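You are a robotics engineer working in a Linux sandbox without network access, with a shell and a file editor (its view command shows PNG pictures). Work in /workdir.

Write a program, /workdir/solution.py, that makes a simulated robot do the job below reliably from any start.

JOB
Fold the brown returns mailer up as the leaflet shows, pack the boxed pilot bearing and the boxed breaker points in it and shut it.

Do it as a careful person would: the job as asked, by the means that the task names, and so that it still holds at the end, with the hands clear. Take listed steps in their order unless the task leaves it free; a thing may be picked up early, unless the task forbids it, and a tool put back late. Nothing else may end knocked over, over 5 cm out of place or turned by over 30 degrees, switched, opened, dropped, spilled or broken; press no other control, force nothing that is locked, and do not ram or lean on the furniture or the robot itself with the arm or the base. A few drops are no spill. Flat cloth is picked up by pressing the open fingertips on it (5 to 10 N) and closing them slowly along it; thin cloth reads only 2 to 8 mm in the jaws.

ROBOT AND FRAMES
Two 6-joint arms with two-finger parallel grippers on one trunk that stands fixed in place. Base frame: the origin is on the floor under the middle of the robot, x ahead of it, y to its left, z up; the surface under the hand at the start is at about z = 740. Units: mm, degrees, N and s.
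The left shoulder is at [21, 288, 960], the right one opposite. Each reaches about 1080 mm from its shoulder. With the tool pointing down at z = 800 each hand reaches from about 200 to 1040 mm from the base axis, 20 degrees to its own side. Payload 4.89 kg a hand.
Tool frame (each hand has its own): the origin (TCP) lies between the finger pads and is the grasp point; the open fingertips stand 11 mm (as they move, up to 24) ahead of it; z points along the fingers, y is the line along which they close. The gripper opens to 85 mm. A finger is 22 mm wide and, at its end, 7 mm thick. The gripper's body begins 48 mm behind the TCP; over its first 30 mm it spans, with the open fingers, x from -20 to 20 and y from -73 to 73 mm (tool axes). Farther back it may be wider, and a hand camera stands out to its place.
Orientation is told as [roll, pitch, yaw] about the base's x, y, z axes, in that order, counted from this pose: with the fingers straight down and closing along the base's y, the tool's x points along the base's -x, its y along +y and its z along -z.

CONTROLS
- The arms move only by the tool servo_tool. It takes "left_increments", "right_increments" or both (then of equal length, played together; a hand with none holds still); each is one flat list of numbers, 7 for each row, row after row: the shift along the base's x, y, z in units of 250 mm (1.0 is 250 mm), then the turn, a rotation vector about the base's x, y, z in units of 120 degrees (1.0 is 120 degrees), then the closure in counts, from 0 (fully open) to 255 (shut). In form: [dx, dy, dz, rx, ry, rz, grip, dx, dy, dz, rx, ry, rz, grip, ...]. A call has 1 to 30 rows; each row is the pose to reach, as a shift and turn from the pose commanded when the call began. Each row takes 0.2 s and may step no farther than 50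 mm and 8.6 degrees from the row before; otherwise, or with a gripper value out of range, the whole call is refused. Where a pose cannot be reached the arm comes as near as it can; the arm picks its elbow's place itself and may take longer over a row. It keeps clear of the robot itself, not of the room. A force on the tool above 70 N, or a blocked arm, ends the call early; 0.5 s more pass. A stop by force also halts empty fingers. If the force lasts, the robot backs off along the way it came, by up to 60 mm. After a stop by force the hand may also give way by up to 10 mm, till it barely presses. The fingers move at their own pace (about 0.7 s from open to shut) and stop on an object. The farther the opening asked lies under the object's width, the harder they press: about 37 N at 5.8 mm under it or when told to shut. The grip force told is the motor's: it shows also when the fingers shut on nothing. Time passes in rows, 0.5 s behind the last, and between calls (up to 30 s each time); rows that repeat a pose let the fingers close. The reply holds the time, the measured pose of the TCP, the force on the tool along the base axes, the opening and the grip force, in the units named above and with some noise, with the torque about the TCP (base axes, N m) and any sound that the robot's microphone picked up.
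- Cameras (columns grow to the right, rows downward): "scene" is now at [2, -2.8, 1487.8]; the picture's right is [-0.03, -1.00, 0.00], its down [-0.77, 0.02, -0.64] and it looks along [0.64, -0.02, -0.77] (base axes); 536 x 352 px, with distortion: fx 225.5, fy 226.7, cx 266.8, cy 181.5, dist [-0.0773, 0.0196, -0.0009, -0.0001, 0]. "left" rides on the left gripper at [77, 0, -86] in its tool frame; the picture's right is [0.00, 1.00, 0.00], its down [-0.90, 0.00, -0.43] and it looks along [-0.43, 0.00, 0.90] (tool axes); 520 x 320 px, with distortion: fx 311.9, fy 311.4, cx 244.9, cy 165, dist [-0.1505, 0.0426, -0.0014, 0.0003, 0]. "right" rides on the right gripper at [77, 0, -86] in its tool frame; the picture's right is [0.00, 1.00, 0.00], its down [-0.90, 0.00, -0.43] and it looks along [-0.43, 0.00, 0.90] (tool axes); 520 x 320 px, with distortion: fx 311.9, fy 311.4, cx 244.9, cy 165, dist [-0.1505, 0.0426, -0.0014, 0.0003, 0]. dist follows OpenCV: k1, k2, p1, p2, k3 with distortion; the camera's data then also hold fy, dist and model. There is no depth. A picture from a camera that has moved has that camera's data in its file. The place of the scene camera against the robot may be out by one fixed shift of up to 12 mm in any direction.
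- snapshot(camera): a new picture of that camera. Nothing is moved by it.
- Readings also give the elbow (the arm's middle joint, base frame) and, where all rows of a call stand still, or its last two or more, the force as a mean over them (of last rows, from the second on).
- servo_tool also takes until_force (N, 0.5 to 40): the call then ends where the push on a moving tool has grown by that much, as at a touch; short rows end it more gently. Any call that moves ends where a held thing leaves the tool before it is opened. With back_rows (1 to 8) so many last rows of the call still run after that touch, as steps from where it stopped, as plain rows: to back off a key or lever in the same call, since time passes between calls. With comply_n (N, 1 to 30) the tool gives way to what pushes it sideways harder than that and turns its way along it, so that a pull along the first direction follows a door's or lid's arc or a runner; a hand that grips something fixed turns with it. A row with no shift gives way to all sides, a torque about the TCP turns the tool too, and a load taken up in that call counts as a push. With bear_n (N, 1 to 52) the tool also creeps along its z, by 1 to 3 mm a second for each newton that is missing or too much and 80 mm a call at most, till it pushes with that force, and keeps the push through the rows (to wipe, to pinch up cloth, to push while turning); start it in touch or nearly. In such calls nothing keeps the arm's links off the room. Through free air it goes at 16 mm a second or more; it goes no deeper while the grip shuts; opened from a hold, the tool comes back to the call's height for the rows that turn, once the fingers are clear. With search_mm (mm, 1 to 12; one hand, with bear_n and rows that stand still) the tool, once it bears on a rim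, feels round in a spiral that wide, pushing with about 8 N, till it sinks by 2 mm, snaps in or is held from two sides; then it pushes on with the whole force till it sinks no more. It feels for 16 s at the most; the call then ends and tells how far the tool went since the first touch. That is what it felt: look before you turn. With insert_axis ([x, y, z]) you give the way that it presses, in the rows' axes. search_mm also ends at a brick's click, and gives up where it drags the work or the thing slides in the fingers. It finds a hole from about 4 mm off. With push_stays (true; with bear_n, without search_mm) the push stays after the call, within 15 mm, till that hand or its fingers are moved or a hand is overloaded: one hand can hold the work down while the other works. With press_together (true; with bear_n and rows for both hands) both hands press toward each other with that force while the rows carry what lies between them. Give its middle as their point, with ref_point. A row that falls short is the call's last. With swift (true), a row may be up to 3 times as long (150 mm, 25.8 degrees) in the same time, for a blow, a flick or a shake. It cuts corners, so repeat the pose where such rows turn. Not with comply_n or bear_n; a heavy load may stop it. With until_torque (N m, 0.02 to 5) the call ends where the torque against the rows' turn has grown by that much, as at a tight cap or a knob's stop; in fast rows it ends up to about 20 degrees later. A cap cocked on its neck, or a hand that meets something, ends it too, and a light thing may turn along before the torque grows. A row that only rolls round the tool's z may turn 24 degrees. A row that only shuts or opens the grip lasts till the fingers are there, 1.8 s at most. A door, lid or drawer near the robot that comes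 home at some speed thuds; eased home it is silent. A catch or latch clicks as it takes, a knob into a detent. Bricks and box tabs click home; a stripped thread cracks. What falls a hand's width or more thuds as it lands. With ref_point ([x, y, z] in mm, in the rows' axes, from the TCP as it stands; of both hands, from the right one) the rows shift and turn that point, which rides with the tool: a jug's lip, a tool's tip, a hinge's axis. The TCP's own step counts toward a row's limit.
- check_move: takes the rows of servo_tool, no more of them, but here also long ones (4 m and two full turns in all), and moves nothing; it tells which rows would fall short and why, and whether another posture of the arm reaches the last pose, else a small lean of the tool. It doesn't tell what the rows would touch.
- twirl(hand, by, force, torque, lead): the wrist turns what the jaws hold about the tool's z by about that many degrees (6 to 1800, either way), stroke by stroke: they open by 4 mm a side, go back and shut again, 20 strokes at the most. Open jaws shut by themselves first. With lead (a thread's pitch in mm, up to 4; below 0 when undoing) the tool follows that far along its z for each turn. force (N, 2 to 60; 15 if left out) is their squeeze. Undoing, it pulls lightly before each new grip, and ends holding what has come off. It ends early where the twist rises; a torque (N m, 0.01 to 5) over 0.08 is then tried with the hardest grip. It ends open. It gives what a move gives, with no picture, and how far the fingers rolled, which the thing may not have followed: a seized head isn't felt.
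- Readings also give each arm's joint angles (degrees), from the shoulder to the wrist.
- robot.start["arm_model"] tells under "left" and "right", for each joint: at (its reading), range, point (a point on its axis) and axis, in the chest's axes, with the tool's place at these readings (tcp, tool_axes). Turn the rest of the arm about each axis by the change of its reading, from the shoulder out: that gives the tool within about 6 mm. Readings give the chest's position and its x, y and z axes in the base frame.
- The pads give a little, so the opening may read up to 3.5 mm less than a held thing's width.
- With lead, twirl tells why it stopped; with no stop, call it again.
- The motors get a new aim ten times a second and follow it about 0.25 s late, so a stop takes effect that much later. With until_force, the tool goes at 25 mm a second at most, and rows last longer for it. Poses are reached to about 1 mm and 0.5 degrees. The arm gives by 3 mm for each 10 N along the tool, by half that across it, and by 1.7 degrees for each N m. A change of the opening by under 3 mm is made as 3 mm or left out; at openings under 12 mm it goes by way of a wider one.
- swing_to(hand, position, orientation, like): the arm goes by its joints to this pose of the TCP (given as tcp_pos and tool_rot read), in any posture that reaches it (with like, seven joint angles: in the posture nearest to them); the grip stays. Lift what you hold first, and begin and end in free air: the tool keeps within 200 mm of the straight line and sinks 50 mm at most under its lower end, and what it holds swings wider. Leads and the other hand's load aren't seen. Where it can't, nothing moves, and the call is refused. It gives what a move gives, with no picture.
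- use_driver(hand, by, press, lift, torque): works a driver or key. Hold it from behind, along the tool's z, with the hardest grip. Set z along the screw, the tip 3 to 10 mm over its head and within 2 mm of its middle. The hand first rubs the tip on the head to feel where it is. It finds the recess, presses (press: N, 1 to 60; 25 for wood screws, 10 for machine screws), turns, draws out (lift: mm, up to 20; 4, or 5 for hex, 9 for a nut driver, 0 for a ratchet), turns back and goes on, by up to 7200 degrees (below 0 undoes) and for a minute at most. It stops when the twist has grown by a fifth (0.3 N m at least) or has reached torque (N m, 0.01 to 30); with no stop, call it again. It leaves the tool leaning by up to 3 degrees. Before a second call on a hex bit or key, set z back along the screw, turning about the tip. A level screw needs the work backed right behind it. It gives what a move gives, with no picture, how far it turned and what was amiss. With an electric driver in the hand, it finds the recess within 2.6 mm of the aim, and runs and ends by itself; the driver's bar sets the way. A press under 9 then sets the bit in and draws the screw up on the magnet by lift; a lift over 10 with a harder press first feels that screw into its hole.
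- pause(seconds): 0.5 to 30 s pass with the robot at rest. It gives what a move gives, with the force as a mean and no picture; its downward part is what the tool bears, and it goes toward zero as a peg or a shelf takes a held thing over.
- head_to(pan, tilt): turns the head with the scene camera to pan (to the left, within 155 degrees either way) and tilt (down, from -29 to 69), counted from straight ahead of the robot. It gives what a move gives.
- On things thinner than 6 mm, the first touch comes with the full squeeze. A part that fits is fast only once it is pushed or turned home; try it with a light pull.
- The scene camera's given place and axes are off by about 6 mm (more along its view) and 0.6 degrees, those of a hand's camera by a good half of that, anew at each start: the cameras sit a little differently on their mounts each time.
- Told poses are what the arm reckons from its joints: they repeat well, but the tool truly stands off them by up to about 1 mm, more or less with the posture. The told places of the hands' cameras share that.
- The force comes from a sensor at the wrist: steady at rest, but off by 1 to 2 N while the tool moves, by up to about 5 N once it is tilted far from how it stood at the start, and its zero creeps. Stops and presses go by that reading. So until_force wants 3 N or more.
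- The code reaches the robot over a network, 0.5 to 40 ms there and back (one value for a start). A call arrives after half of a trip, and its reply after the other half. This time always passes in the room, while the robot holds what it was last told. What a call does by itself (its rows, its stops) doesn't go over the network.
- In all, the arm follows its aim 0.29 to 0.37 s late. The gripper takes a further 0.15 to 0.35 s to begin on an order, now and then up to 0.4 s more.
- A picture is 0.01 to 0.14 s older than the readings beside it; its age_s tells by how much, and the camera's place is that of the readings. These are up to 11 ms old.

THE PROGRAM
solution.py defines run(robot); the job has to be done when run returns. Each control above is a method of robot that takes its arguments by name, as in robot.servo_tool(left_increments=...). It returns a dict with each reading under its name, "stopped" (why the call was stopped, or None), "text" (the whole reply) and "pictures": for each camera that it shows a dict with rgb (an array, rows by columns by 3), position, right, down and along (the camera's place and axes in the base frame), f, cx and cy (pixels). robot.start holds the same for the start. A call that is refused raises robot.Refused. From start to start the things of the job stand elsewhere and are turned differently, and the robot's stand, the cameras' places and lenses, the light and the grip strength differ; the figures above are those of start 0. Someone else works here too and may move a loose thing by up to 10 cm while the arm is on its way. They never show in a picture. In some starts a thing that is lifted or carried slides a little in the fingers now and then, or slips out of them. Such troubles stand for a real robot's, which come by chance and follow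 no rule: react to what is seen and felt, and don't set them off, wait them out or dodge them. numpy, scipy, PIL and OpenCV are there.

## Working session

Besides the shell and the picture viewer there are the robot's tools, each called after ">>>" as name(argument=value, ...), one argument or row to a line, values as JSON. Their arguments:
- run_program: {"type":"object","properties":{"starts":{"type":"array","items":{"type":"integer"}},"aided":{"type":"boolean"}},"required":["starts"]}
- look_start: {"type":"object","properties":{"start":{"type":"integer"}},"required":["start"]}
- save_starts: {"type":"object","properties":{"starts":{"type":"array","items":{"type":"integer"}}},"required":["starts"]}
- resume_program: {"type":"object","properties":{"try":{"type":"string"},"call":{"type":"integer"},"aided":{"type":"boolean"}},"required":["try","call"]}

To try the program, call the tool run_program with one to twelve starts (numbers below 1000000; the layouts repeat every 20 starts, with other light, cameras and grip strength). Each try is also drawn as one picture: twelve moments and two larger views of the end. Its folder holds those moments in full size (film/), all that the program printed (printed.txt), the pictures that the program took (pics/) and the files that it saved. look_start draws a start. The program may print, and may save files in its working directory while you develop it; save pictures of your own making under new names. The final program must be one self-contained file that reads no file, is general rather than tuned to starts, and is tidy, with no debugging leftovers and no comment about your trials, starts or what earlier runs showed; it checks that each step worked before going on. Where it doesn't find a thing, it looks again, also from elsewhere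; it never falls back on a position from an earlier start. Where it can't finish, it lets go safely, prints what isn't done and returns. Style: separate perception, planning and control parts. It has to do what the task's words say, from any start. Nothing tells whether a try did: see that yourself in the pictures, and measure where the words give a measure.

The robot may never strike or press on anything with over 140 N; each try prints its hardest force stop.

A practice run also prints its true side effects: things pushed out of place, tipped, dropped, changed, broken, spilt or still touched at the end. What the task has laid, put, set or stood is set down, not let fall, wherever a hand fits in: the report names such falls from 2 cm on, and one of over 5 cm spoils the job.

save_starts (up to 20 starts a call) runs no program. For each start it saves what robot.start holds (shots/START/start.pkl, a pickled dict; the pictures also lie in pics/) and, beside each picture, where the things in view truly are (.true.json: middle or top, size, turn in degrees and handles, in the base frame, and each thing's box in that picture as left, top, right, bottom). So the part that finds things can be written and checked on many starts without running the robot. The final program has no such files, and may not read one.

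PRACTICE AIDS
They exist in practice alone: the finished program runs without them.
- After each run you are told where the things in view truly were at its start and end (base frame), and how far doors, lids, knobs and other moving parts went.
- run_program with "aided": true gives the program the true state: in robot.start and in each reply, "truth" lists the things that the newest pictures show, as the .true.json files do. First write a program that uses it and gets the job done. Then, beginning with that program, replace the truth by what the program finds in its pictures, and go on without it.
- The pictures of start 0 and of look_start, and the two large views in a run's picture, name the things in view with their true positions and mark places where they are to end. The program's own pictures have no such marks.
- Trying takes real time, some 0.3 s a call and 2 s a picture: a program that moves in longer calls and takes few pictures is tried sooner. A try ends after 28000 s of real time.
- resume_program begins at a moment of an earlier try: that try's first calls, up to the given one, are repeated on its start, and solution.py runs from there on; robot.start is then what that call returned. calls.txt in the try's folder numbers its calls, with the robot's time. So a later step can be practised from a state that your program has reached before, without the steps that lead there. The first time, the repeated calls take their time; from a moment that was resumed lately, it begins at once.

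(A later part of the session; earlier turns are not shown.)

View /tmp/show.png

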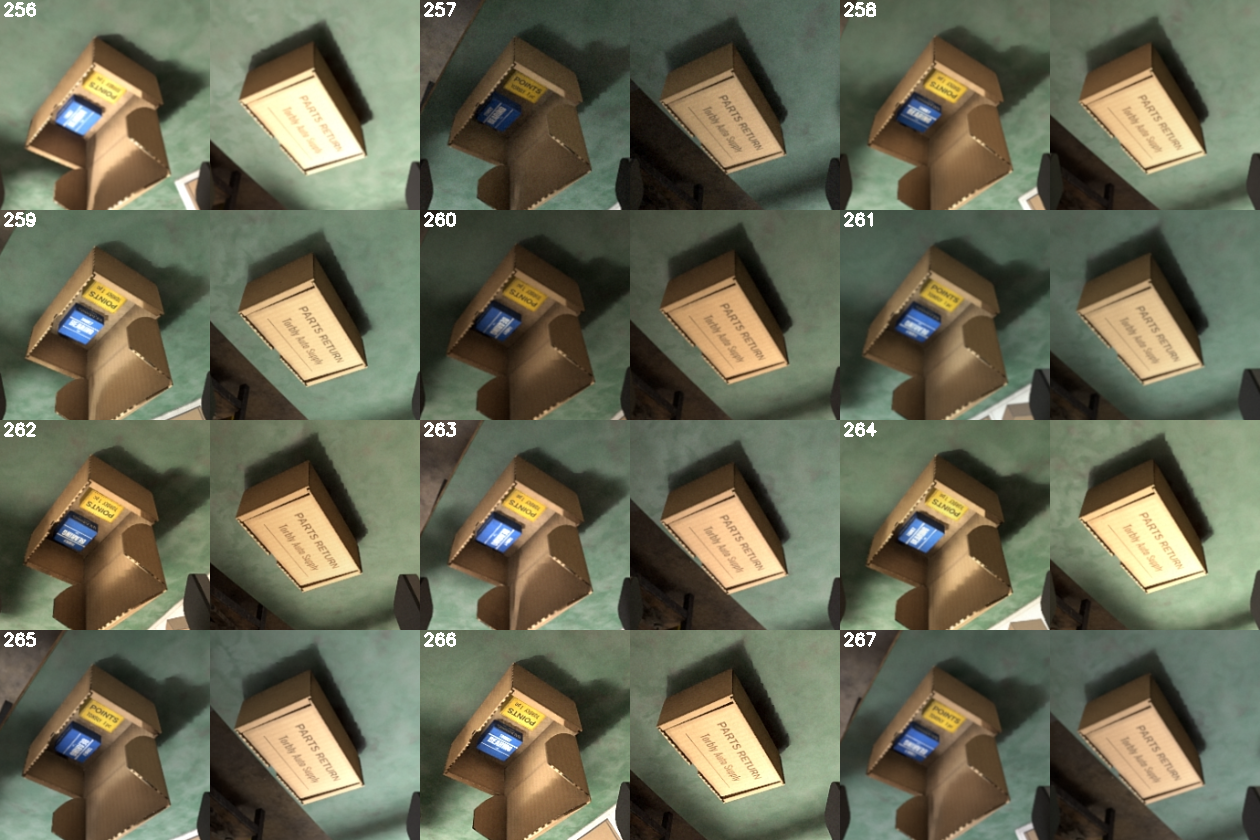

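```bash
cd /workdir && cat dev/ends.py; ls runs/095_start256/pics | tr '\n' ' '; echo; wc -l solution.py; ls src; cat runs/095_start256/calls.txt | cut -c1-160 | sed -n 1,400p | tail -220
```

```text
import cv2,numpy as np,glob,sys
rows=[]
for d in sorted(glob.glob('/workdir/runs/%s_start*'%sys.argv[1])):
    L=sorted(glob.glob(d+'/pics/*_left.png')); a,b=cv2.imread(L[-2]),cv2.imread(L[-1])
    crop=lambda im: cv2.resize(im[im.shape[0]//2-115:im.shape[0]//2+115, im.shape[1]//2-125:im.shape[1]//2+105],(210,210))
    t=np.hstack([crop(a),crop(b)]); cv2.putText(t,d.split('start')[1],(3,15),0,.55,(255,255,255),2); rows.append(t)
rows+= [rows[0]*0]*(-len(rows)%3)
cv2.imwrite('/tmp/show.png',np.vstack([np.hstack(rows[i:i+3]) for i in range(0,len(rows),3)]))
000_left.json 000_left.png 000_right.json 000_right.png 000_scene.json 000_scene.png 001_scene.json 001_scene.png 003_left.json 003_left.png 004_right.json 004_right.png 007_left.json 007_left.png 008_right.json 008_right.png 009_scene.json 009_scene.png 011_right.json 011_right.png 014_scene.json 014_scene.png 016_right.json 016_right.png 018_right.json 018_right.png 028_right.json 028_right.png 029_scene.json 029_scene.png 031_scene.json 031_scene.png 032_left.json 032_left.png 033_right.json 033_right.png 036_scene.json 036_scene.png 037_left.json 037_left.png 038_right.json 038_right.png 043_scene.json 043_scene.png 044_left.json 044_left.png 045_right.json 045_right.png 048_scene.json 048_scene.png 049_right.json 049_right.png 069_scene.json 069_scene.png 070_left.json 070_left.png 100_scene.json 100_scene.png 101_left.json 101_left.png 102_right.json 102_right.png 104_scene.json 104_scene.png 105_left.json 105_left.png 106_right.json 106_right.png 114_scene.json 114_scene.png 115_left.json 115_left.png 130_scene.json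 130_scene.png 131_left.json 131_left.png 141_scene.json 141_scene.png 142_right.json 142_right.png 156_scene.json 156_scene.png 157_right.json 157_right.png 180_scene.json 180_scene.png 181_left.json 181_left.png 198_scene.json 198_scene.png 199_left.json 199_left.png 200_right.json 200_right.png 201_scene.json 201_scene.png 203_left.json 203_left.png 205_left.json 205_left.png 207_left.json 207_left.png 209_left.json 209_left.png 211_left.json 211_left.png 216_scene.json 216_scene.png 217_right.json 217_right.png 226_scene.json 226_scene.png 227_left.json 227_left.png 231_scene.json 231_scene.png 232_left.json 232_left.png 233_right.json 233_right.png 235_scene.json 235_scene.png 236_left.json 236_left.png 237_right.json 237_right.png 239_scene.json 239_scene.png 240_left.json 240_left.png 243_scene.json 243_scene.png 244_left.json 244_left.png 245_right.json 245_right.png 246_scene.json 246_scene.png 248_right.json 248_right.png 250_scene.json 250_scene.png 252_right.json 252_right.png 254_scene.json 254_scene.png 256_right.json 256_right.png 258_scene.json 258_scene.png 260_right.json 260_right.png 262_scene.json 262_scene.png 264_right.json 264_right.png 266_scene.json 266_scene.png 269_scene.json 269_scene.png 270_left.json 270_left.png 271_right.json 271_right.png 273_scene.json 273_scene.png 274_left.json 274_left.png 275_right.json 275_right.png 277_scene.json 277_scene.png 278_left.json 278_left.png 280_scene.json 280_scene.png 282_right.json 282_right.png 284_scene.json 284_scene.png 286_right.json 286_right.png 288_right.json 288_right.png 292_scene.json 292_scene.png 293_left.json 293_left.png 302_scene.json 302_scene.png 303_right.json 303_right.png 315_scene.json 315_scene.png 316_left.json 316_left.png 317_right.json 317_right.png 328_scene.json 328_scene.png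 329_left.json 329_left.png 330_right.json 330_right.png 343_scene.json 343_scene.png 344_left.json 344_left.png 345_right.json 345_right.png 370_scene.json 370_scene.png 371_left.json 371_left.png 372_right.json 372_right.png 
1876 solution.py
a_geom.py
b_see.py
c_plan.py
d_control.py
e_job.py
118 184.4 s snapshot
119 184.4 s snapshot
120 187.5 s servo_tool
121 193.7 s servo_tool
122 195.9 s servo_tool
123 197.7 s servo_tool
124 203.9 s servo_tool
125 206.2 s servo_tool
126 208.2 s servo_tool
127 210.0 s servo_tool
128 211.6 s servo_tool
129 212.8 s servo_tool
130 216.5 s servo_tool
131 216.5 s snapshot
132 216.5 s snapshot
133 221.4 s servo_tool
134 222.6 s servo_tool
135 224.0 s servo_tool
136 228.5 s servo_tool
137 234.5 s servo_tool
138 237.3 s servo_tool
139 240.2 s servo_tool
140 241.4 s servo_tool
141 243.8 s servo_tool
142 244.6 s servo_tool
143 246.1 s servo_tool
144 246.9 s servo_tool
145 250.1 s servo_tool
146 252.5 s servo_tool
147 254.3 s servo_tool
148 255.9 s servo_tool
149 257.0 s servo_tool
150 257.8 s servo_tool
151 259.6 s servo_tool
152 259.6 s snapshot
153 259.7 s snapshot
154 262.9 s servo_tool
155 264.1 s servo_tool
156 265.5 s servo_tool
157 269.7 s servo_tool
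158 276.6 s servo_tool
159 283.8 s servo_tool
160 286.3 s servo_tool
161 287.5 s servo_tool
162 289.9 s servo_tool
163 290.7 s servo_tool
164 292.1 s servo_tool
165 293.6 s servo_tool
166 294.6 s servo_tool
167 297.0 s servo_tool
168 297.0 s snapshot
169 297.1 s snapshot
170 297.1 s snapshot
171 297.3 s snapshot
172 300.5 s servo_tool
173 300.5 s snapshot
174 302.4 s servo_tool
175 302.4 s snapshot
176 304.0 s servo_tool
177 304.0 s snapshot
178 305.8 s servo_tool
179 305.8 s snapshot
180 307.7 s servo_tool
181 307.7 s snapshot
182 309.9 s servo_tool
183 312.1 s servo_tool
184 315.5 s servo_tool
185 315.5 s snapshot
186 315.6 s snapshot
187 318.1 s servo_tool
188 320.8 s servo_tool
189 323.0 s servo_tool
190 324.6 s servo_tool
191 325.8 s servo_tool
192 327.6 s servo_tool
193 328.7 s servo_tool
194 330.5 s servo_tool
195 330.5 s snapshot
196 330.5 s snapshot
197 332.5 s servo_tool
198 333.4 s servo_tool
199 334.2 s servo_tool
200 334.2 s snapshot
201 334.2 s snapshot
202 334.3 s snapshot
203 335.5 s servo_tool
204 335.5 s snapshot
205 335.6 s snapshot
206 335.6 s snapshot
207 337.7 s servo_tool
208 337.7 s snapshot
209 337.7 s snapshot
210 339.6 s servo_tool
211 340.6 s servo_tool
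212 340.6 s snapshot
213 340.7 s snapshot
214 340.8 s snapshot
215 341.0 s snapshot
216 343.8 s servo_tool
217 343.8 s snapshot
218 345.3 s servo_tool
219 345.3 s snapshot
220 347.4 s servo_tool
221 347.4 s snapshot
222 348.9 s servo_tool
223 348.9 s snapshot
224 350.9 s servo_tool
225 350.9 s snapshot
226 352.4 s servo_tool
227 352.4 s snapshot
228 354.4 s servo_tool
229 354.4 s snapshot
230 355.9 s servo_tool
231 355.9 s snapshot
232 358.0 s servo_tool
233 358.0 s snapshot
234 359.5 s servo_tool
235 359.5 s snapshot
236 360.5 s servo_tool
237 362.4 s servo_tool
238 362.4 s snapshot
239 362.4 s snapshot
240 362.5 s snapshot
241 363.7 s servo_tool
242 363.8 s snapshot
243 363.8 s snapshot
244 363.9 s snapshot
245 365.9 s servo_tool
246 365.9 s snapshot
247 366.0 s snapshot
248 367.9 s servo_tool
249 367.9 s snapshot
250 370.7 s servo_tool
251 370.7 s snapshot
252 372.2 s servo_tool
253 372.2 s snapshot
254 374.2 s servo_tool
255 374.2 s snapshot
256 375.8 s servo_tool
257 375.8 s snapshot
258 377.7 s servo_tool
259 379.9 s servo_tool
260 382.4 s servo_tool
261 382.4 s snapshot
262 382.4 s snapshot
263 385.0 s servo_tool
264 387.6 s servo_tool
265 389.8 s servo_tool
266 391.7 s servo_tool
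267 392.9 s servo_tool
268 394.7 s servo_tool
269 395.7 s servo_tool
270 397.7 s servo_tool
271 397.7 s snapshot
272 397.8 s snapshot
273 399.9 s servo_tool
274 402.1 s servo_tool
275 404.5 s servo_tool
276 406.1 s servo_tool
277 409.1 s servo_tool
278 415.0 s servo_tool
279 417.2 s servo_tool
280 418.6 s servo_tool
281 419.6 s servo_tool
282 422.4 s servo_tool
283 422.4 s snapshot
284 422.5 s snapshot
285 422.5 s snapshot
286 425.1 s servo_tool
287 427.5 s servo_tool
288 429.1 s servo_tool
289 432.2 s servo_tool
290 438.0 s servo_tool
291 440.2 s servo_tool
292 441.8 s servo_tool
293 442.8 s servo_tool
294 445.7 s servo_tool
295 445.7 s snapshot
296 445.7 s snapshot
297 445.8 s snapshot
298 448.6 s servo_tool
299 450.2 s servo_tool
300 453.1 s servo_tool
301 454.9 s servo_tool
302 456.7 s servo_tool
303 459.7 s servo_tool
304 461.8 s servo_tool
305 463.4 s servo_tool
306 464.4 s servo_tool
307 466.0 s servo_tool
308 469.4 s servo_tool
309 469.4 s snapshot
310 469.5 s snapshot
311 469.6 s snapshot
312 472.4 s servo_tool
313 474.0 s servo_tool
314 476.6 s servo_tool
315 478.7 s servo_tool
316 480.9 s servo_tool
317 483.1 s servo_tool
318 484.5 s servo_tool
319 487.4 s servo_tool
320 489.0 s servo_tool
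321 490.4 s servo_tool
322 491.6 s servo_tool
323 493.2 s servo_tool
324 495.2 s servo_tool
325 496.0 s servo_tool
326 497.5 s servo_tool
327 499.1 s servo_tool
328 500.3 s servo_tool
329 501.3 s servo_tool
330 502.3 s servo_tool
331 508.8 s pause
332 510.2 s servo_tool
333 511.8 s servo_tool
334 514.7 s servo_tool
335 514.7 s snapshot
336 514.8 s snapshot
337 514.8 s snapshot
```

```bash
cd /workdir && python3 - <<'E'
import cv2,numpy as np
names="209_left 211_left 216_scene 217_right 226_scene 227_left 231_scene 232_left 233_right 235_scene 236_left 237_right 239_scene 240_left 243_scene 244_left".split()
t=[]
for n in names:
    im=cv2.imread('runs/095_start256/pics/%s.png'%n); im=cv2.resize(im,(440,280)); cv2.putText(im,n,(3,15),0,.55,(255,255,255),2); t.append(im)
cv2.imwrite('/tmp/a.png',np.vstack([np.hstack(t[i:i+4]) for i in range(0,16,4)]))
names="245_right 246_scene 248_right 250_scene 252_right 254_scene 256_right 258_scene 260_right 262_scene 264_right 266_scene 270_left 278_left 282_right 288_right".split()
t=[]
for n in names:
    im=cv2.imread('runs/095_start256/pics/%s.png'%n); im=cv2.resize(im,(440,280)); cv2.putText(im,n,(3,15),0,.55,(255,255,255),2); t.append(im)
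cv2.imwrite('/tmp/b.png',np.vstack([np.hstack(t[i:i+4]) for i in range(0,16,4)]))
E
grep -n "def " src/e_job.py
```

```text
20:    def __init__(self, robot):
29:    def steps(self):
46:    def run(self):
56:    def attempt(self, name, step):
70:    def free(self):
75:    def look(self, *cameras, shapes=()):
90:    def watch(self, *hands, shapes=(), bearing=FRONT_CORNER):
94:    def sprung(self, name, top):
98:    def note(self, angles, springy=True):
103:    def seek(self, part, pictures):
111:    def find(self, part):
124:    def gripping(self, hand, thickness=CARD):
127:    def locked(self, side):
130:    def hold(self, hand, angle):
149:    def grip_front(self, hand, angle):
157:    def grip_side(self, hand):
164:    def take_front(self, hand, angle):
169:    def bend_front(self, angle):
175:    def carry(self, x):
185:    def let_go(self):
193:    def pin(self):
201:    def check_pin(self):
204:    def unpin(self):
209:    def withdraw(self, *hands):
229:    def survey(self):
249:    def make_room(self):
253:        def in_the_way(part):
268:    def straighten(self):
293:    def lift_edge(self, hand, lift, push):
319:    def raise_front(self):
322:        def plan():
340:    def raise_back(self):
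366:    def lift_back(self):
370:        def plan():
395:    def fold_ears(self, side):
412:    def nudge_back(self, hand):
421:    def roll_side(self, side):
446:    def double_side(self, side):
465:    def raise_side(self, side, roll):
480:    def close_in(self, part, hand):
498:    def pick(self, part):
509:    def carrying(self, hand):
512:    def set_down(self, hand, pose, play):
521:    def put_back(self, hand):
530:    def pack(self, part):
545:    def peek(self, part, hand):
552:    def put_in(self, part):
569:    def slide_part(self, hand, box):
584:    def fold_wing(self, side):
598:    def fold_tuck(self):
618:    def shut_lid(self):
641:    def lower_lid(self):
659:    def steer_tuck(self, poses):
670:def run(robot):
```

View /tmp/a.png

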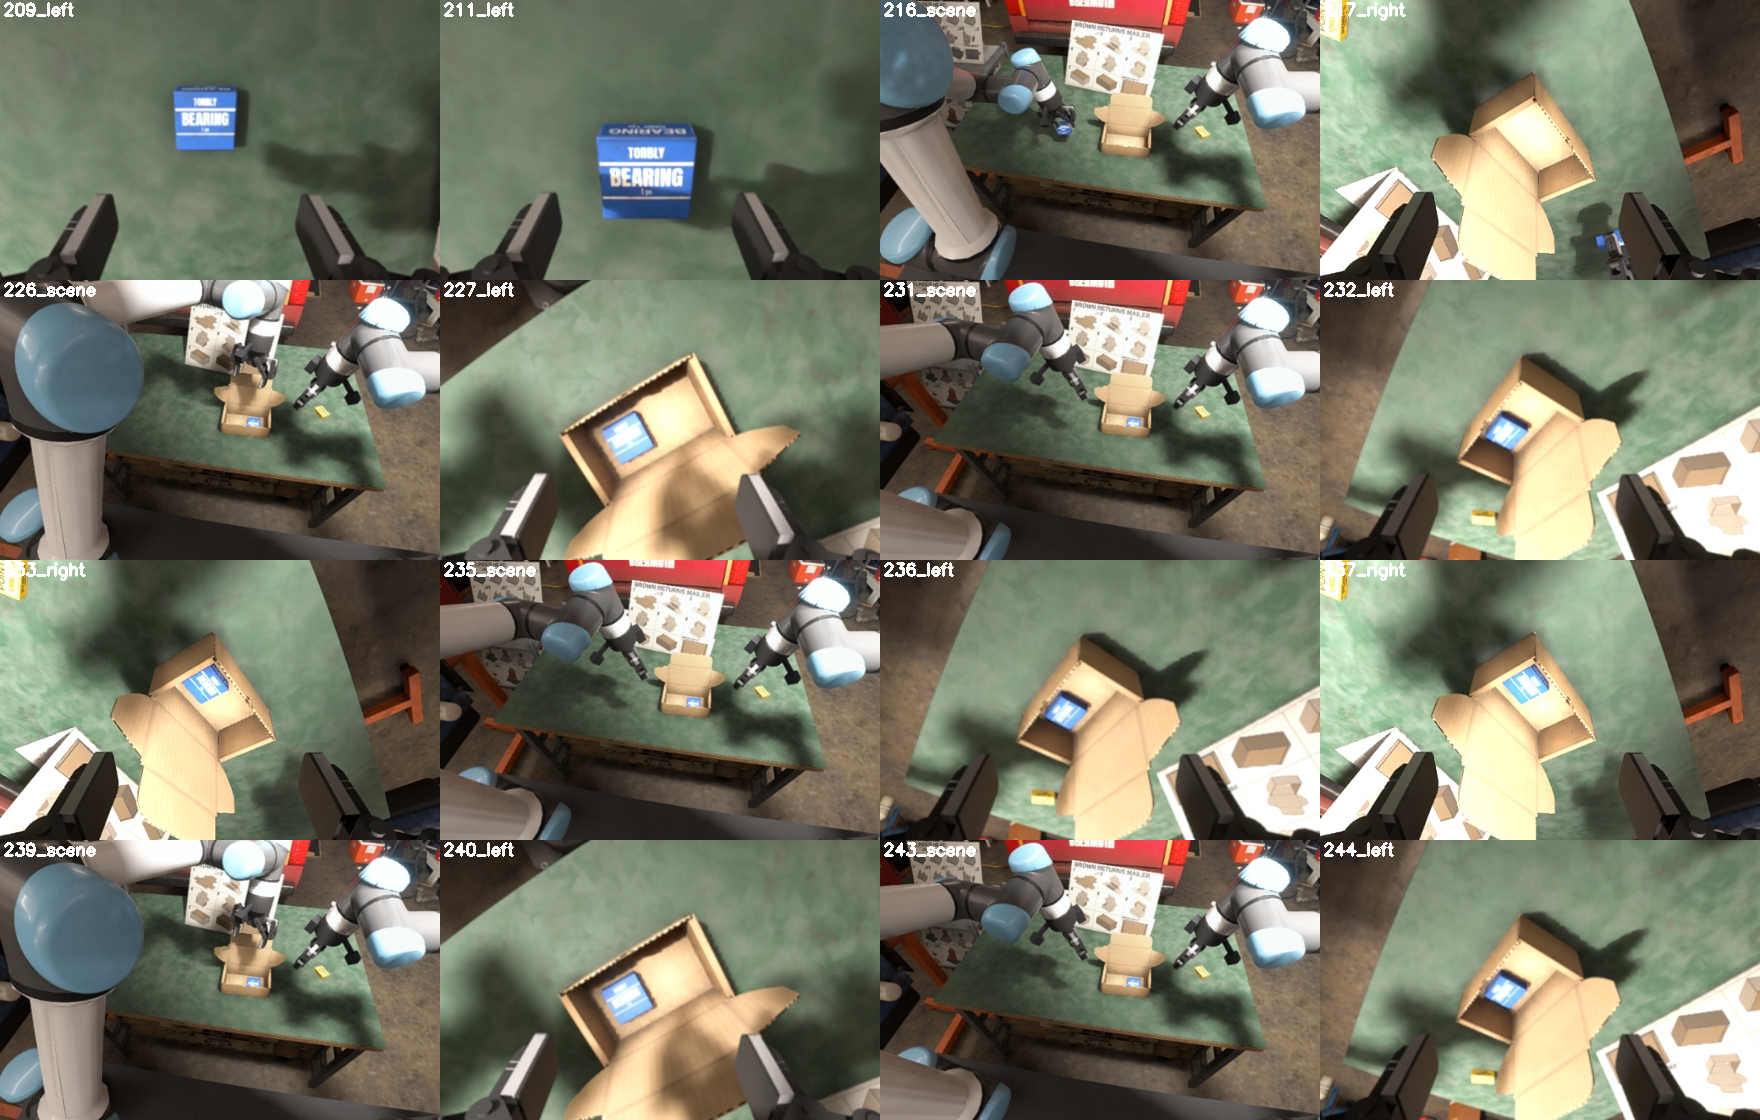

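View /tmp/b.png

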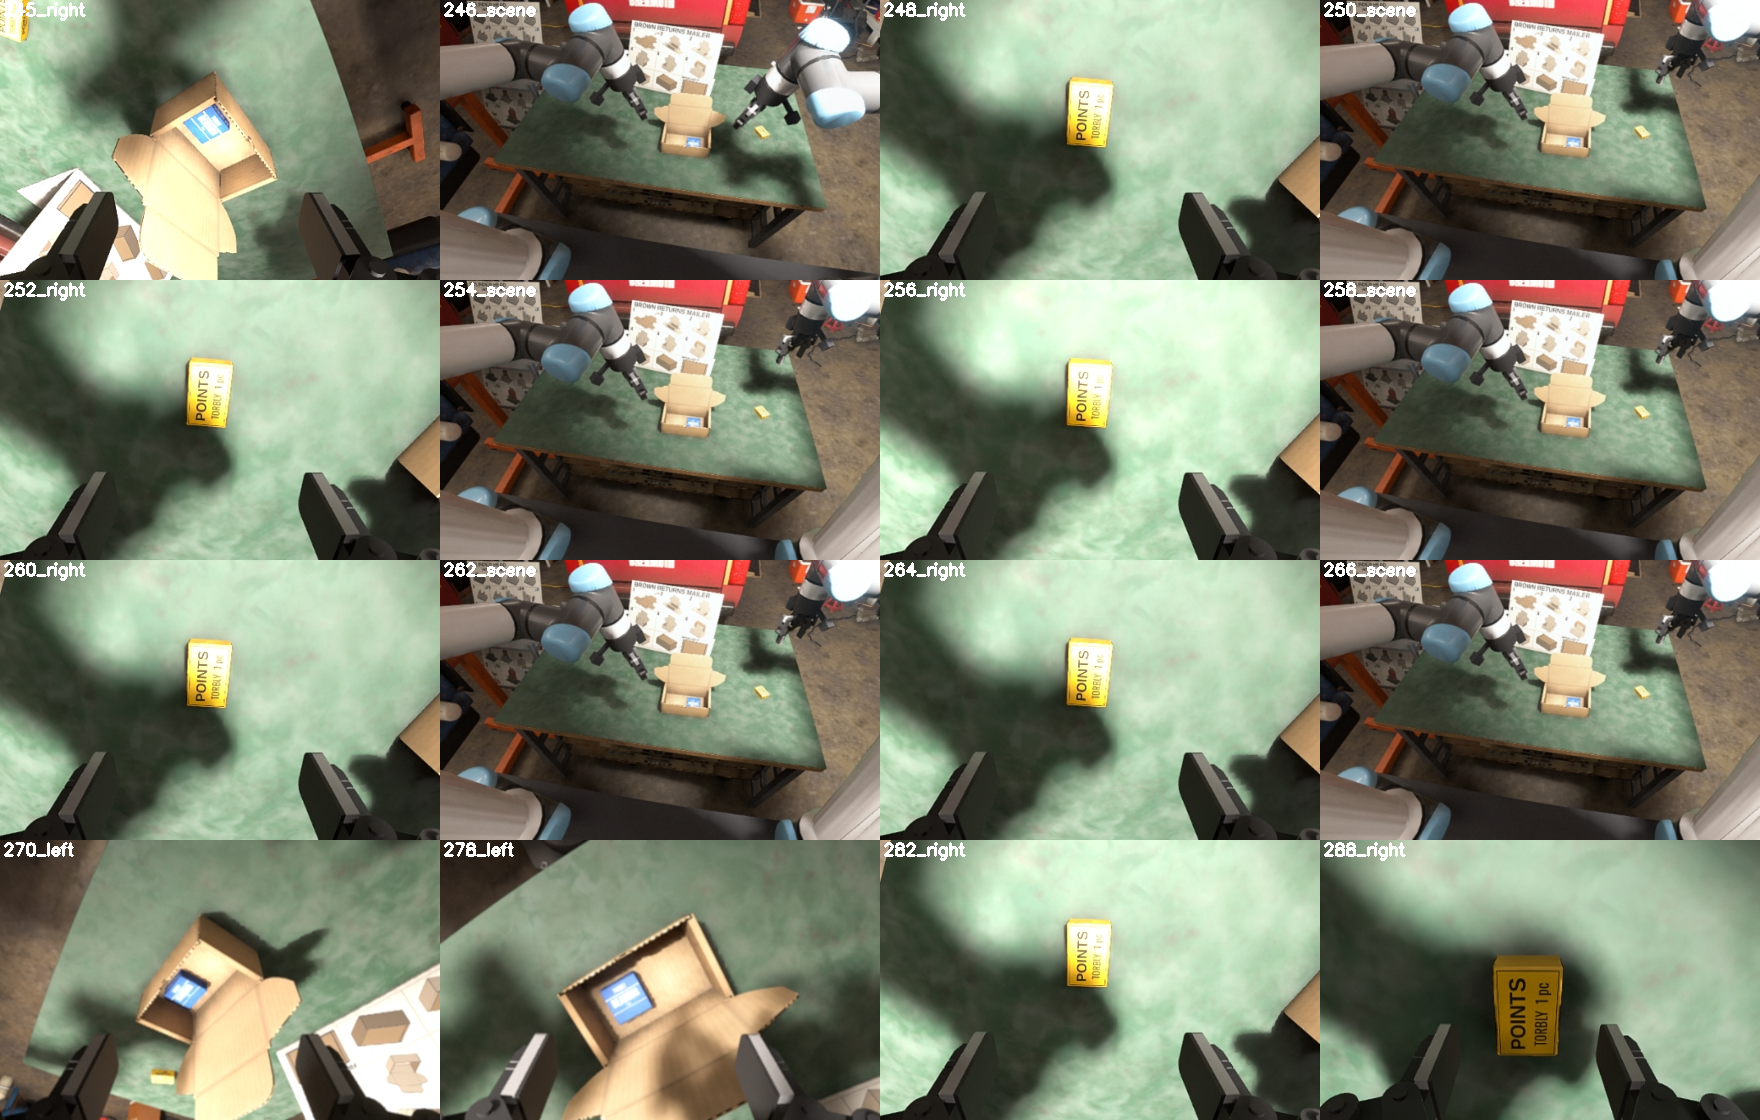

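```bash
cd /workdir && cat src/b_see.py
```

```text
from a_geom import *  # dev
# ======================================================================================
# Perception: colours, outlines and the camera mounts
# ======================================================================================

CAMERAS = ("scene", "left", "right")
MOUNT_SPREAD = {"scene": vec(8, 8, 10, 0.6, 0.6, 0.6), "left": vec(3, 3, 4, 0.4, 0.4, 0.4)}
MOUNT_SPREAD["right"] = MOUNT_SPREAD["left"]
GLARE = 197


def sample(image, pixels, blank=0):
    """The image's values at the given (column, row) places, `blank` outside it."""
    column, row = np.moveaxis(np.rint(np.clip(pixels, -9, 9999)).astype(int), -1, 0)
    inside = (row >= 0) & (row < image.shape[0]) & (column >= 0) & (column < image.shape[1])
    return np.where(inside, image[row * inside, column * inside], blank)


class Picture:
    """A picture with its pixels sorted by colour.  `kind` is +1 on card, -1 on the table and 0 elsewhere."""

    def __init__(self, camera, data, mounts):
        self.camera, self.mounts = camera, mounts
        axes = np.column_stack([data["right"], data["down"], data["along"]]).astype(float)
        self.told = Frame(vec(*data["position"]), axes)
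        self.focal, self.centre, self.lens = vec(data["f"], data["fy"]), vec(data["cx"], data["cy"]), vec(*data["dist"])
        self.rgb = np.asarray(data["rgb"], np.float32)
        self.smooth = cv2.GaussianBlur(self.rgb, (0, 0), 0.8)
        logs = np.log(self.smooth + 4.0)
        self.tint = logs[..., ::2] - logs[..., 1:2]

    def tint_at(self, points):
        """The usual tint of those of the points that are in view."""
        pixels = self.project(points)
        return vec(*[np.nanmedian(sample(self.tint[..., share], pixels, np.nan)) for share in (0, 1)])

    def sort(self, table_tint):
        """Sort the pixels by how their red and blue shares differ from those of the table."""
        level = self.smooth[..., 0]
        for _ in range(2):
            near = (np.abs(self.tint - table_tint) < 0.1).all(-1) & (level < GLARE)
            if near.mean() > 0.03:
                table_tint = np.median(self.tint[near], axis=0)
        red, blue = np.moveaxis(self.tint - table_tint, -1, 0)
        plain = (blue > -0.36) & (blue < 0.15)
        card = (plain & (red > 0.16) & (level > 48)) | (level > GLARE)
        table = plain & ~card & (np.abs(red) < 0.18) & (self.smooth[..., 1] > 14)
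        self.kind = card.astype(np.int8) - table.astype(np.int8)
        self.colours = {"yellow": (level > 30) & (blue < -0.36), "blue": (self.smooth[..., 2] > 30) & (blue > 0.4)}
        self.yellowish = blue < np.minimum(-0.08, 0.03 - red)
        self.hidden = np.zeros(level.shape, bool)
        return self

    def hide_fingers(self, tool):
        """Blank out the fingers of the hand that carries the camera."""
        inner, tip = tool.opening / 2 - 2, tip_length(tool.opening) + 3
        corners = [(x, y, tip) for x in (-14, 14) for y in (inner, inner + 14)]
        corners += [(x, y, -45) for x in (-20, 20) for y in (inner, inner + 36)]
        for side in (-1, 1):
            self.hidden |= self.cover([Frame(tool.position, tool.axes).place(np.array(corners) * [1, side, 1])])
        self.kind[self.hidden] = 0

    def keep_to(self, table):
        """Trust the colour of card only in front of the table top: the floor and the leaflet look much the same."""
        x, y, _ = np.moveaxis(self.on_level(np.dstack(np.indices(self.kind.shape)[::-1]), TABLE), -1, 0)
        self.kind[(self.kind > 0) & ((x < table.front + 10) | (x > table.back) | (np.abs(y) > 560))] = 0

    def cover(self, solids):
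        """The pixels that these convex solids, each given by its corners, cover."""
        mask = np.zeros(self.kind.shape, np.uint8)
        for corners in solids:
            pixels = np.clip(self.project(corners), -3000, 3000)
            cv2.fillConvexPoly(mask, cv2.convexHull((pixels * 8).astype(np.int32)), 1, shift=3)
        return mask > 0

    @property
    def frame(self):
        mount = self.mounts[self.camera]
        return self.told.child(mount[:3], Rotation.from_rotvec(mount[3:], degrees=True).as_matrix())

    def project(self, points):
        local = self.frame.local(points)
        flat = local[..., :2] / np.maximum(local[..., 2:], 15.0)
        x, y = np.moveaxis(flat, -1, 0)
        k1, k2, p1, p2, k3 = self.lens
        r2 = np.minimum(x * x + y * y, 4.0)
        skew = np.stack([2 * p1 * x * y + p2 * (r2 + 2 * x * x), p1 * (r2 + 2 * y * y) + 2 * p2 * x * y], -1)
        return (flat * (1 + r2 * (k1 + r2 * (k2 + r2 * k3)))[..., None] + skew) * self.focal + self.centre

    def on_level(self, pixels, height):
        """The points at this height that are seen at `pixels`."""
        lens = np.array([[self.focal[0], 0, self.centre[0]], [0, self.focal[1], self.centre[1]], [0, 0, 1]])
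        flat = cv2.undistortPoints(np.reshape(pixels, (-1, 1, 2)).astype(float), lens, self.lens)[:, 0]
        rays = np.insert(flat, 2, 1.0, axis=1) @ self.frame.axes.T
        points = self.frame.origin + rays * (height - self.frame.origin[2]) / np.minimum(rays[:, 2:], -0.01)
        return points.reshape(*np.shape(pixels)[:-1], 3)

    @cached_property
    def edges(self):
        """Where card meets table, to a fraction of a pixel, with the normals that point to the table."""
        card = (self.kind > 0).astype(np.uint8)
        soft = cv2.GaussianBlur(card.astype(np.float32), (0, 0), 1.3)
        rows, columns = np.nonzero(card > cv2.erode(card, cv2.getStructuringElement(cv2.MORPH_CROSS, (3, 3))))
        normals = -np.column_stack([cv2.Sobel(soft, -1, *order)[rows, columns] for order in ((1, 0), (0, 1))])
        normals /= np.maximum(np.linalg.norm(normals, axis=1, keepdims=True), 1e-6)
        points = np.column_stack([columns, rows]) + 0.5 * normals
        clean = np.ones(len(points), bool)
        for distance in (2.5, 3.5):
            clean &= sample(self.kind, points - distance * normals) > 0
            clean &= sample(self.kind, points + distance * normals) < 0
        points, normals = points[clean], normals[clean]
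        steps = np.linspace(-3, 3, 13)
        columns, rows = np.moveaxis(points[:, None] + steps[:, None] * normals[:, None], -1, 0)
        profile = np.stack([ndimage.map_coordinates(self.rgb[..., c], [rows, columns], order=1) for c in range(3)], -1)
        contrast = profile[:, :1] - profile[:, -1:]
        share = ((profile - profile[:, -1:]) * contrast).sum(-1) / np.maximum((contrast**2).sum(-1), 1.0)
        shift = 0.5 * (np.clip(share, 0, 1).sum(1) - 0.5) - 3.0
        return points + shift[:, None] * normals, normals


# --------------------------------------------------------------------------------------
# The mailer's outline in pictures
# --------------------------------------------------------------------------------------


def rim_samples(outline, spacing=6.0):
    """Points along a counter-clockwise outline, and their outward normals."""
    points, normals = [], []
    for a, b in zip(outline, np.roll(outline, -1, axis=0)):
        count = int(np.linalg.norm(b - a) / spacing + 0.5)
        points += [(*(a + (b - a) * (k + 0.5) / count), 0) for k in range(count)]
        normals += [unit(vec(b[1] - a[1], a[0] - b[0], 0)) for _ in range(count)]
    return np.array(points), np.array(normals)


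RIMS = {name: rim_samples(panel.outline) for name, panel in PANELS.items()}


def rims(mailer):
    """The rim points of all panels with the normals of the rim and of the face there."""
    parts = []
    for name, (points, normals) in RIMS.items():
        panel = mailer.panel(name)
        parts.append((panel.place(points), normals @ panel.axes.T, np.tile(panel.axes[:, 2], (len(points), 1))))
    return [np.vstack(column) for column in zip(*parts)]


def silhouette(mailer, picture):
    return picture.cover([mailer.panel(name).place(slab) for name, slab in SLABS.items()])


def coverage(mailer, pictures):
    """How much more card than table the mailer would cover, in square millimetres."""
    total = 0.0
    for picture in pictures:
        scale = np.linalg.norm(mailer.frame.origin - picture.frame.origin) / picture.focal[0]
        total += picture.kind[silhouette(mailer, picture)].sum(dtype=int) * scale**2
    return total


class Outline:
    """Those rim points of the mailer that form its outline in one picture."""

    def __init__(self, mailer, picture):
        points, normals, faces = rims(mailer)
        sight = picture.frame.origin - points
        corner = -np.sign((sight * normals).sum(1) * (sight * faces).sum(1))[:, None]
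        points = points + corner * faces * CARD / 2
        pixels = picture.project(points)
        across = (picture.project(points + np.cross(faces, normals)) - pixels)[:, ::-1] * [1, -1]
        across *= np.sign(((picture.project(points + normals + corner * faces) - pixels) * across).sum(1))[:, None]
        across /= np.maximum(np.linalg.norm(across, axis=1, keepdims=True), 1e-9)
        depth = picture.frame.local(points)[:, 2]
        self.index = np.flatnonzero(~sample(silhouette(mailer, picture), pixels + 2.5 * across, True) & (depth > 40))
        self.picture, self.corner = picture, corner[self.index]
        self.points, self.pixels, self.across = points[self.index], pixels[self.index], across[self.index]
        self.scale = picture.focal[0] / depth[self.index]

    def pair(self, reach):
        """Give each point its nearest edge, weighted down where that lies over `reach` millimetres off."""
        points, normals = self.picture.edges
        self.goal, self.weight = self.pixels, np.zeros(len(self.pixels))
        if len(points) and len(self.pixels):
            _, nearest = KDTree(np.hstack([points, 10 * normals])).query(np.hstack([self.pixels, 10 * self.across]))
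            self.goal = points[nearest]
            gap = (np.linalg.norm(self.goal - self.pixels, axis=1) - 0.4) / np.maximum(reach * self.scale, 0.8)
            alike = (normals[nearest] * self.across).sum(1) > 0.8
            self.weight = alike * np.clip(1 - (gap / 2) ** 2, 0, 1)
        return self

    def errors(self, points, faces, bloom):
        pixels = self.picture.project(points[self.index] + self.corner * faces[self.index] * CARD / 2)
        return self.weight * (((pixels - self.goal) * self.across).sum(1) + bloom)

    def votes(self):
        """How many points lie on an edge, and how many have table within or card beyond them."""
        reach = (2.5 + 2.5 * self.scale)[:, None] * self.across
        within, beyond = (sample(self.picture.kind, self.pixels + side * reach) for side in (-1, 1))
        wrong = (within < 0) | (beyond > 0)
        right = self.pair(1.5).weight > 0.3
        return right.sum(), (wrong & ~right).sum()


def fit_mailer(guess, pictures, creases=(), cameras=()):
    """Move the mailer, the named creases and the named cameras till the outlines lie on the edges."""
    mounts = pictures[0].mounts
    spread = np.concatenate(
        [vec(30, 30, 15), np.full(len(creases), 12.0), np.full(len(pictures), 0.3), *[MOUNT_SPREAD[c] for c in cameras]]
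    )

    def apply(values):
        pose, bends, blooms, errors = np.split(values * spread, np.cumsum([3, len(creases), len(pictures)]))
        mounts.update(zip(cameras, errors.reshape(-1, 6)))
        frame = Frame.flat(*guess.frame.origin + vec(*pose[:2], 0), guess.frame.yaw + pose[2])
        return Mailer(frame, guess.angles).folded({c: guess.angle(c) + b for c, b in zip(creases, bends)}), blooms

    def errors(values, outlines):
        mailer, blooms = apply(values)
        points, _, faces = rims(mailer)
        return np.concatenate([values] + [o.errors(points, faces, bloom) for o, bloom in zip(outlines, blooms)])

    values = np.concatenate([np.zeros(len(spread) - 6 * len(cameras)), *[mounts[c] for c in cameras]]) / spread
    for reach in (14, 10, 7, 5, 3.5, 2.5, 1.5, 1.5):
        outlines = [Outline(apply(values)[0], picture).pair(reach) for picture in pictures]
        now = errors(values, outlines)
        slopes = np.column_stack([errors(values + d, outlines) - now for d in 0.01 * np.eye(len(values))]) / 0.01
        values = values - np.linalg.lstsq(slopes, now, rcond=None)[0]
    return apply(values)[0]


def calibrate(by_scene, pictures, scene):
    """Settle the camera mounts on the flat mailer, which the scene camera alone places at `by_scene`."""
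    by_hands = fit_mailer(search_mailer(by_scene, pictures, 72.0, 0.0), pictures)
    scene.mounts["scene"][:3] += (by_hands.frame.origin - by_scene.frame.origin) @ scene.told.axes
    return fit_mailer(by_hands, [*pictures, scene], cameras=CAMERAS)


def agreement(mailer, pictures):
    """The share of the visible outline that the pictures bear out; 0 if little of it is seen."""
    right, wrong = np.sum([Outline(mailer, picture).votes() for picture in pictures], axis=0)
    return right / (right + wrong) if right >= 25 else 0.0


def clearly_better(mailer, rival, pictures):
    return coverage(mailer, pictures) > coverage(rival, pictures) + 400


def best_shape(mailer, shapes, pictures):
    """The mailer with whichever of these sets of crease angles covers most card, if that is clearly more."""
    best = max(map(mailer.folded, shapes), key=lambda option: coverage(option, pictures))
    log('      scan', {sh(k): round(best.angle(k)) for k in shapes[0]}, round(coverage(best, pictures) - coverage(mailer, pictures)))  # dev
    return best if clearly_better(best, mailer, pictures) else mailer


def fit_creases(guess, pictures, creases):
    """As `fit_mailer`, but a crease goes far from the guess only where the pictures clearly show that."""
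    found = fit_mailer(guess, pictures, creases)

    def borne_out(name):
        near = abs(found.angle(name) - guess.angle(name)) < 10
        return near or clearly_better(found, found.folded({name: guess.angle(name)}), pictures)

    kept = [name for name in creases if borne_out(name)]
    return found if len(kept) == len(creases) else fit_mailer(guess, pictures, kept)


def search_mailer(guess, pictures, shift, swing):
    """The best place for the mailer's shape within `shift` millimetres and `swing` degrees of the guess."""
    steps = np.arange(-shift, shift + 1, 12.0)
    offsets = np.stack(np.meshgrid(steps, steps, [0.0]), -1).reshape(-1, 1, 3)
    turns = np.arange(-swing, swing + 1, 6.0)
    scores = np.zeros((len(turns), len(offsets)))
    for row, angle in zip(scores, turns):
        mailer = Mailer(Frame.flat(*guess.frame.origin, guess.frame.yaw + angle), guess.angles)
        for picture in pictures:
            outline = Outline(mailer, picture)
            points, outward = outline.points[::3], outline.across[::3] @ picture.frame.axes[:, :2].T
            for side in (-1, 1):
                row -= side * sample(picture.kind, picture.project(points + side * 11 * outward + offsets)).sum(1)
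    best_turn, best_offset = np.unravel_index(scores.argmax(), scores.shape)
    frame = Frame.flat(*guess.frame.origin + offsets[best_offset, 0], guess.frame.yaw + turns[best_turn])
    return Mailer(frame, guess.angles)


def locate_mailer(guess, pictures, creases=(), shapes=(), shift=132.0, swing=48.0):
    """The mailer where the pictures show it, near the guess or farther off; None if they do not.

    `creases` may have sprung a little, and `shapes` are other shapes that it may have.
    """

    def settle(start):
        found = fit_creases(start, pictures, creases)
        return fit_creases(best_shape(found, shapes, pictures), pictures, creases) if shapes else found

    near = settle(guess)
    share = agreement(near, pictures)
    if share < 0.8:
        far = settle(search_mailer(guess, pictures, shift, swing))
        if agreement(far, pictures) > share + 0.05:
            near, share = far, agreement(far, pictures)
    log('      share %.2f' % share, [tuple(map(int, Outline(near, p).votes())) for p in pictures])  # dev
    return near if share > 0.55 else None


# --------------------------------------------------------------------------------------
# The boxed parts and the table
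# --------------------------------------------------------------------------------------

COMPASS = np.array([(cosd(a), sind(a)) for a in range(0, 360, 10)]).T


def fit_part(part, hull, picture, level):
    """The resting pose of the part that best fills the hull of pixels, and the misfit in millimetres."""
    seen = (hull @ COMPASS).max(0) + 0.3
    middle = picture.on_level(hull.mean(0), level + 10)
    scale = np.linalg.norm(middle - picture.frame.origin) / picture.focal[0]

    def errors(values, size):
        box = Box(Frame.flat(*values[:2], level + size[2] / 2, values[2]), size)
        return scale * ((picture.project(box.corners) @ COMPASS).max(0) - seen + values[3])

    fits, limit = [], vec(np.inf, np.inf, np.inf, 1.5)
    for penalty, size in zip((0.0, 0.3, 0.3), part.stances):
        for yaw in (0, 45, 90, 135):
            start = vec(*middle[:2], yaw, 0)
            fit = least_squares(errors, start, bounds=(-limit, limit), loss="soft_l1", args=(size,), max_nfev=25)
            box = Box(Frame.flat(*fit.x[:2], level + size[2] / 2, fit.x[2]), size)
            fits.append((np.abs(fit.fun).mean() + penalty * max(scale, 1.0), box))
    misfit, box = min(fits, key=lambda fit: fit[0])
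    return box, misfit / max(scale, 1.0)


def find_part(part, picture, mailer):
    """The part as it lies on the table or on the mailer's flaps, or None if the picture does not show it."""
    carton = ndimage.binary_dilation(silhouette(mailer, picture), iterations=2)
    coloured = picture.colours[part.colour] & ~picture.hidden
    mask = tinged = coloured
    # The print cuts a box's colour into pieces, up to some 6 mm apart.
    bridge = max(1, round(3.0 * picture.focal[0] / (picture.frame.origin[2] - TABLE)))
    if part.colour == "yellow":
        # In glare the yellow box is nearly as pale as the card.
        tinged = picture.yellowish
        pale = (picture.kind > 0) & ~carton & (tinged | (picture.smooth[..., 0] > GLARE))
        mask = ndimage.binary_opening(coloured | pale, iterations=1)
        mask &= ~ndimage.binary_fill_holes(ndimage.binary_dilation(picture.colours["blue"], iterations=bridge + 1))
    count, labels = cv2.connectedComponents(ndimage.binary_dilation(mask, iterations=bridge).astype(np.uint8))
    found = []
    for label in np.flatnonzero(np.bincount(labels[mask], minlength=count) > 30):
        hull = cv2.convexHull(np.argwhere(mask & (labels == label))[:, ::-1].astype(np.int32))[:, 0]
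        place = picture.on_level(hull.mean(0), TABLE + 10)
        area = cv2.contourArea(hull) * (np.linalg.norm(place - picture.frame.origin) / picture.focal[0]) ** 2
        inside = cv2.fillConvexPoly(np.zeros(mask.shape, np.uint8), hull, 1) > 0
        ring = ndimage.binary_dilation(inside, iterations=6) & ~ndimage.binary_dilation(inside, iterations=3)
        if 500 < area < 6500 and tinged[inside].mean() > 0.05 and ((picture.kind < 0) | carton)[ring].mean() > 0.55:
            box, misfit = fit_part(part, hull.astype(float), picture, TABLE)
            if misfit < 2.0:
                found.append((misfit - coloured[inside].mean(), box))
    return min(found, key=lambda entry: entry[0])[1] if found else None


def map_table(picture, mailer):
    """The free table top, taking the mailer and small loose things for free."""
    free = (picture.kind < 0) | ndimage.binary_dilation(silhouette(mailer, picture), iterations=3)
    free = ndimage.binary_fill_holes(ndimage.binary_closing(free, iterations=2))
    cells, bare = sample(free, picture.project(GRID), False), sample(picture.kind, picture.project(GRID)) < 0
    x, y = GRID[:, 0, 0], GRID[0, :, 1]
    front = np.median(x[ndimage.binary_opening(bare).argmax(0)][np.abs(y) < 400])
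    cells &= (x >= front)[:, None]
    blocked = ~cells & (x > front + 200)[:, None]
    back = np.percentile(np.where(blocked.any(0), x[blocked.argmax(0)], x[-1])[np.abs(y) < 130], 10)
    return Table(front, back, ndimage.distance_transform_edt(np.pad(cells, 1))[1:-1, 1:-1] * CELL)


class Eyes:
    """The three cameras, with the errors of their mounts and the tint in which each sees the table."""

    def __init__(self, robot, hands):
        self.robot, self.hands, self.table = robot, hands, None
        self.mounts = {camera: np.zeros(6) for camera in CAMERAS}
        first = {camera: Picture(camera, robot.start["pictures"][camera], self.mounts) for camera in CAMERAS}
        scene, ahead = first["scene"], GRID[(np.abs(GRID[..., 0] - 660) < 130) & (np.abs(GRID[..., 1]) < 500)]
        bare = GRID[sample(scene.sort(scene.tint_at(ahead)).kind, scene.project(GRID)) < 0]
        self.table_tints = {camera: picture.tint_at(bare) for camera, picture in first.items()}

    def take(self, *cameras):
        pictures = []
        for camera in cameras:
            data = self.robot.snapshot(camera=camera)["pictures"][camera]
            picture = Picture(camera, data, self.mounts).sort(self.table_tints[camera])
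            if camera in SIDES:
                picture.hide_fingers(self.hands.measured(camera))
            if self.table:
                picture.keep_to(self.table)
            pictures.append(picture)
        return pictures
```

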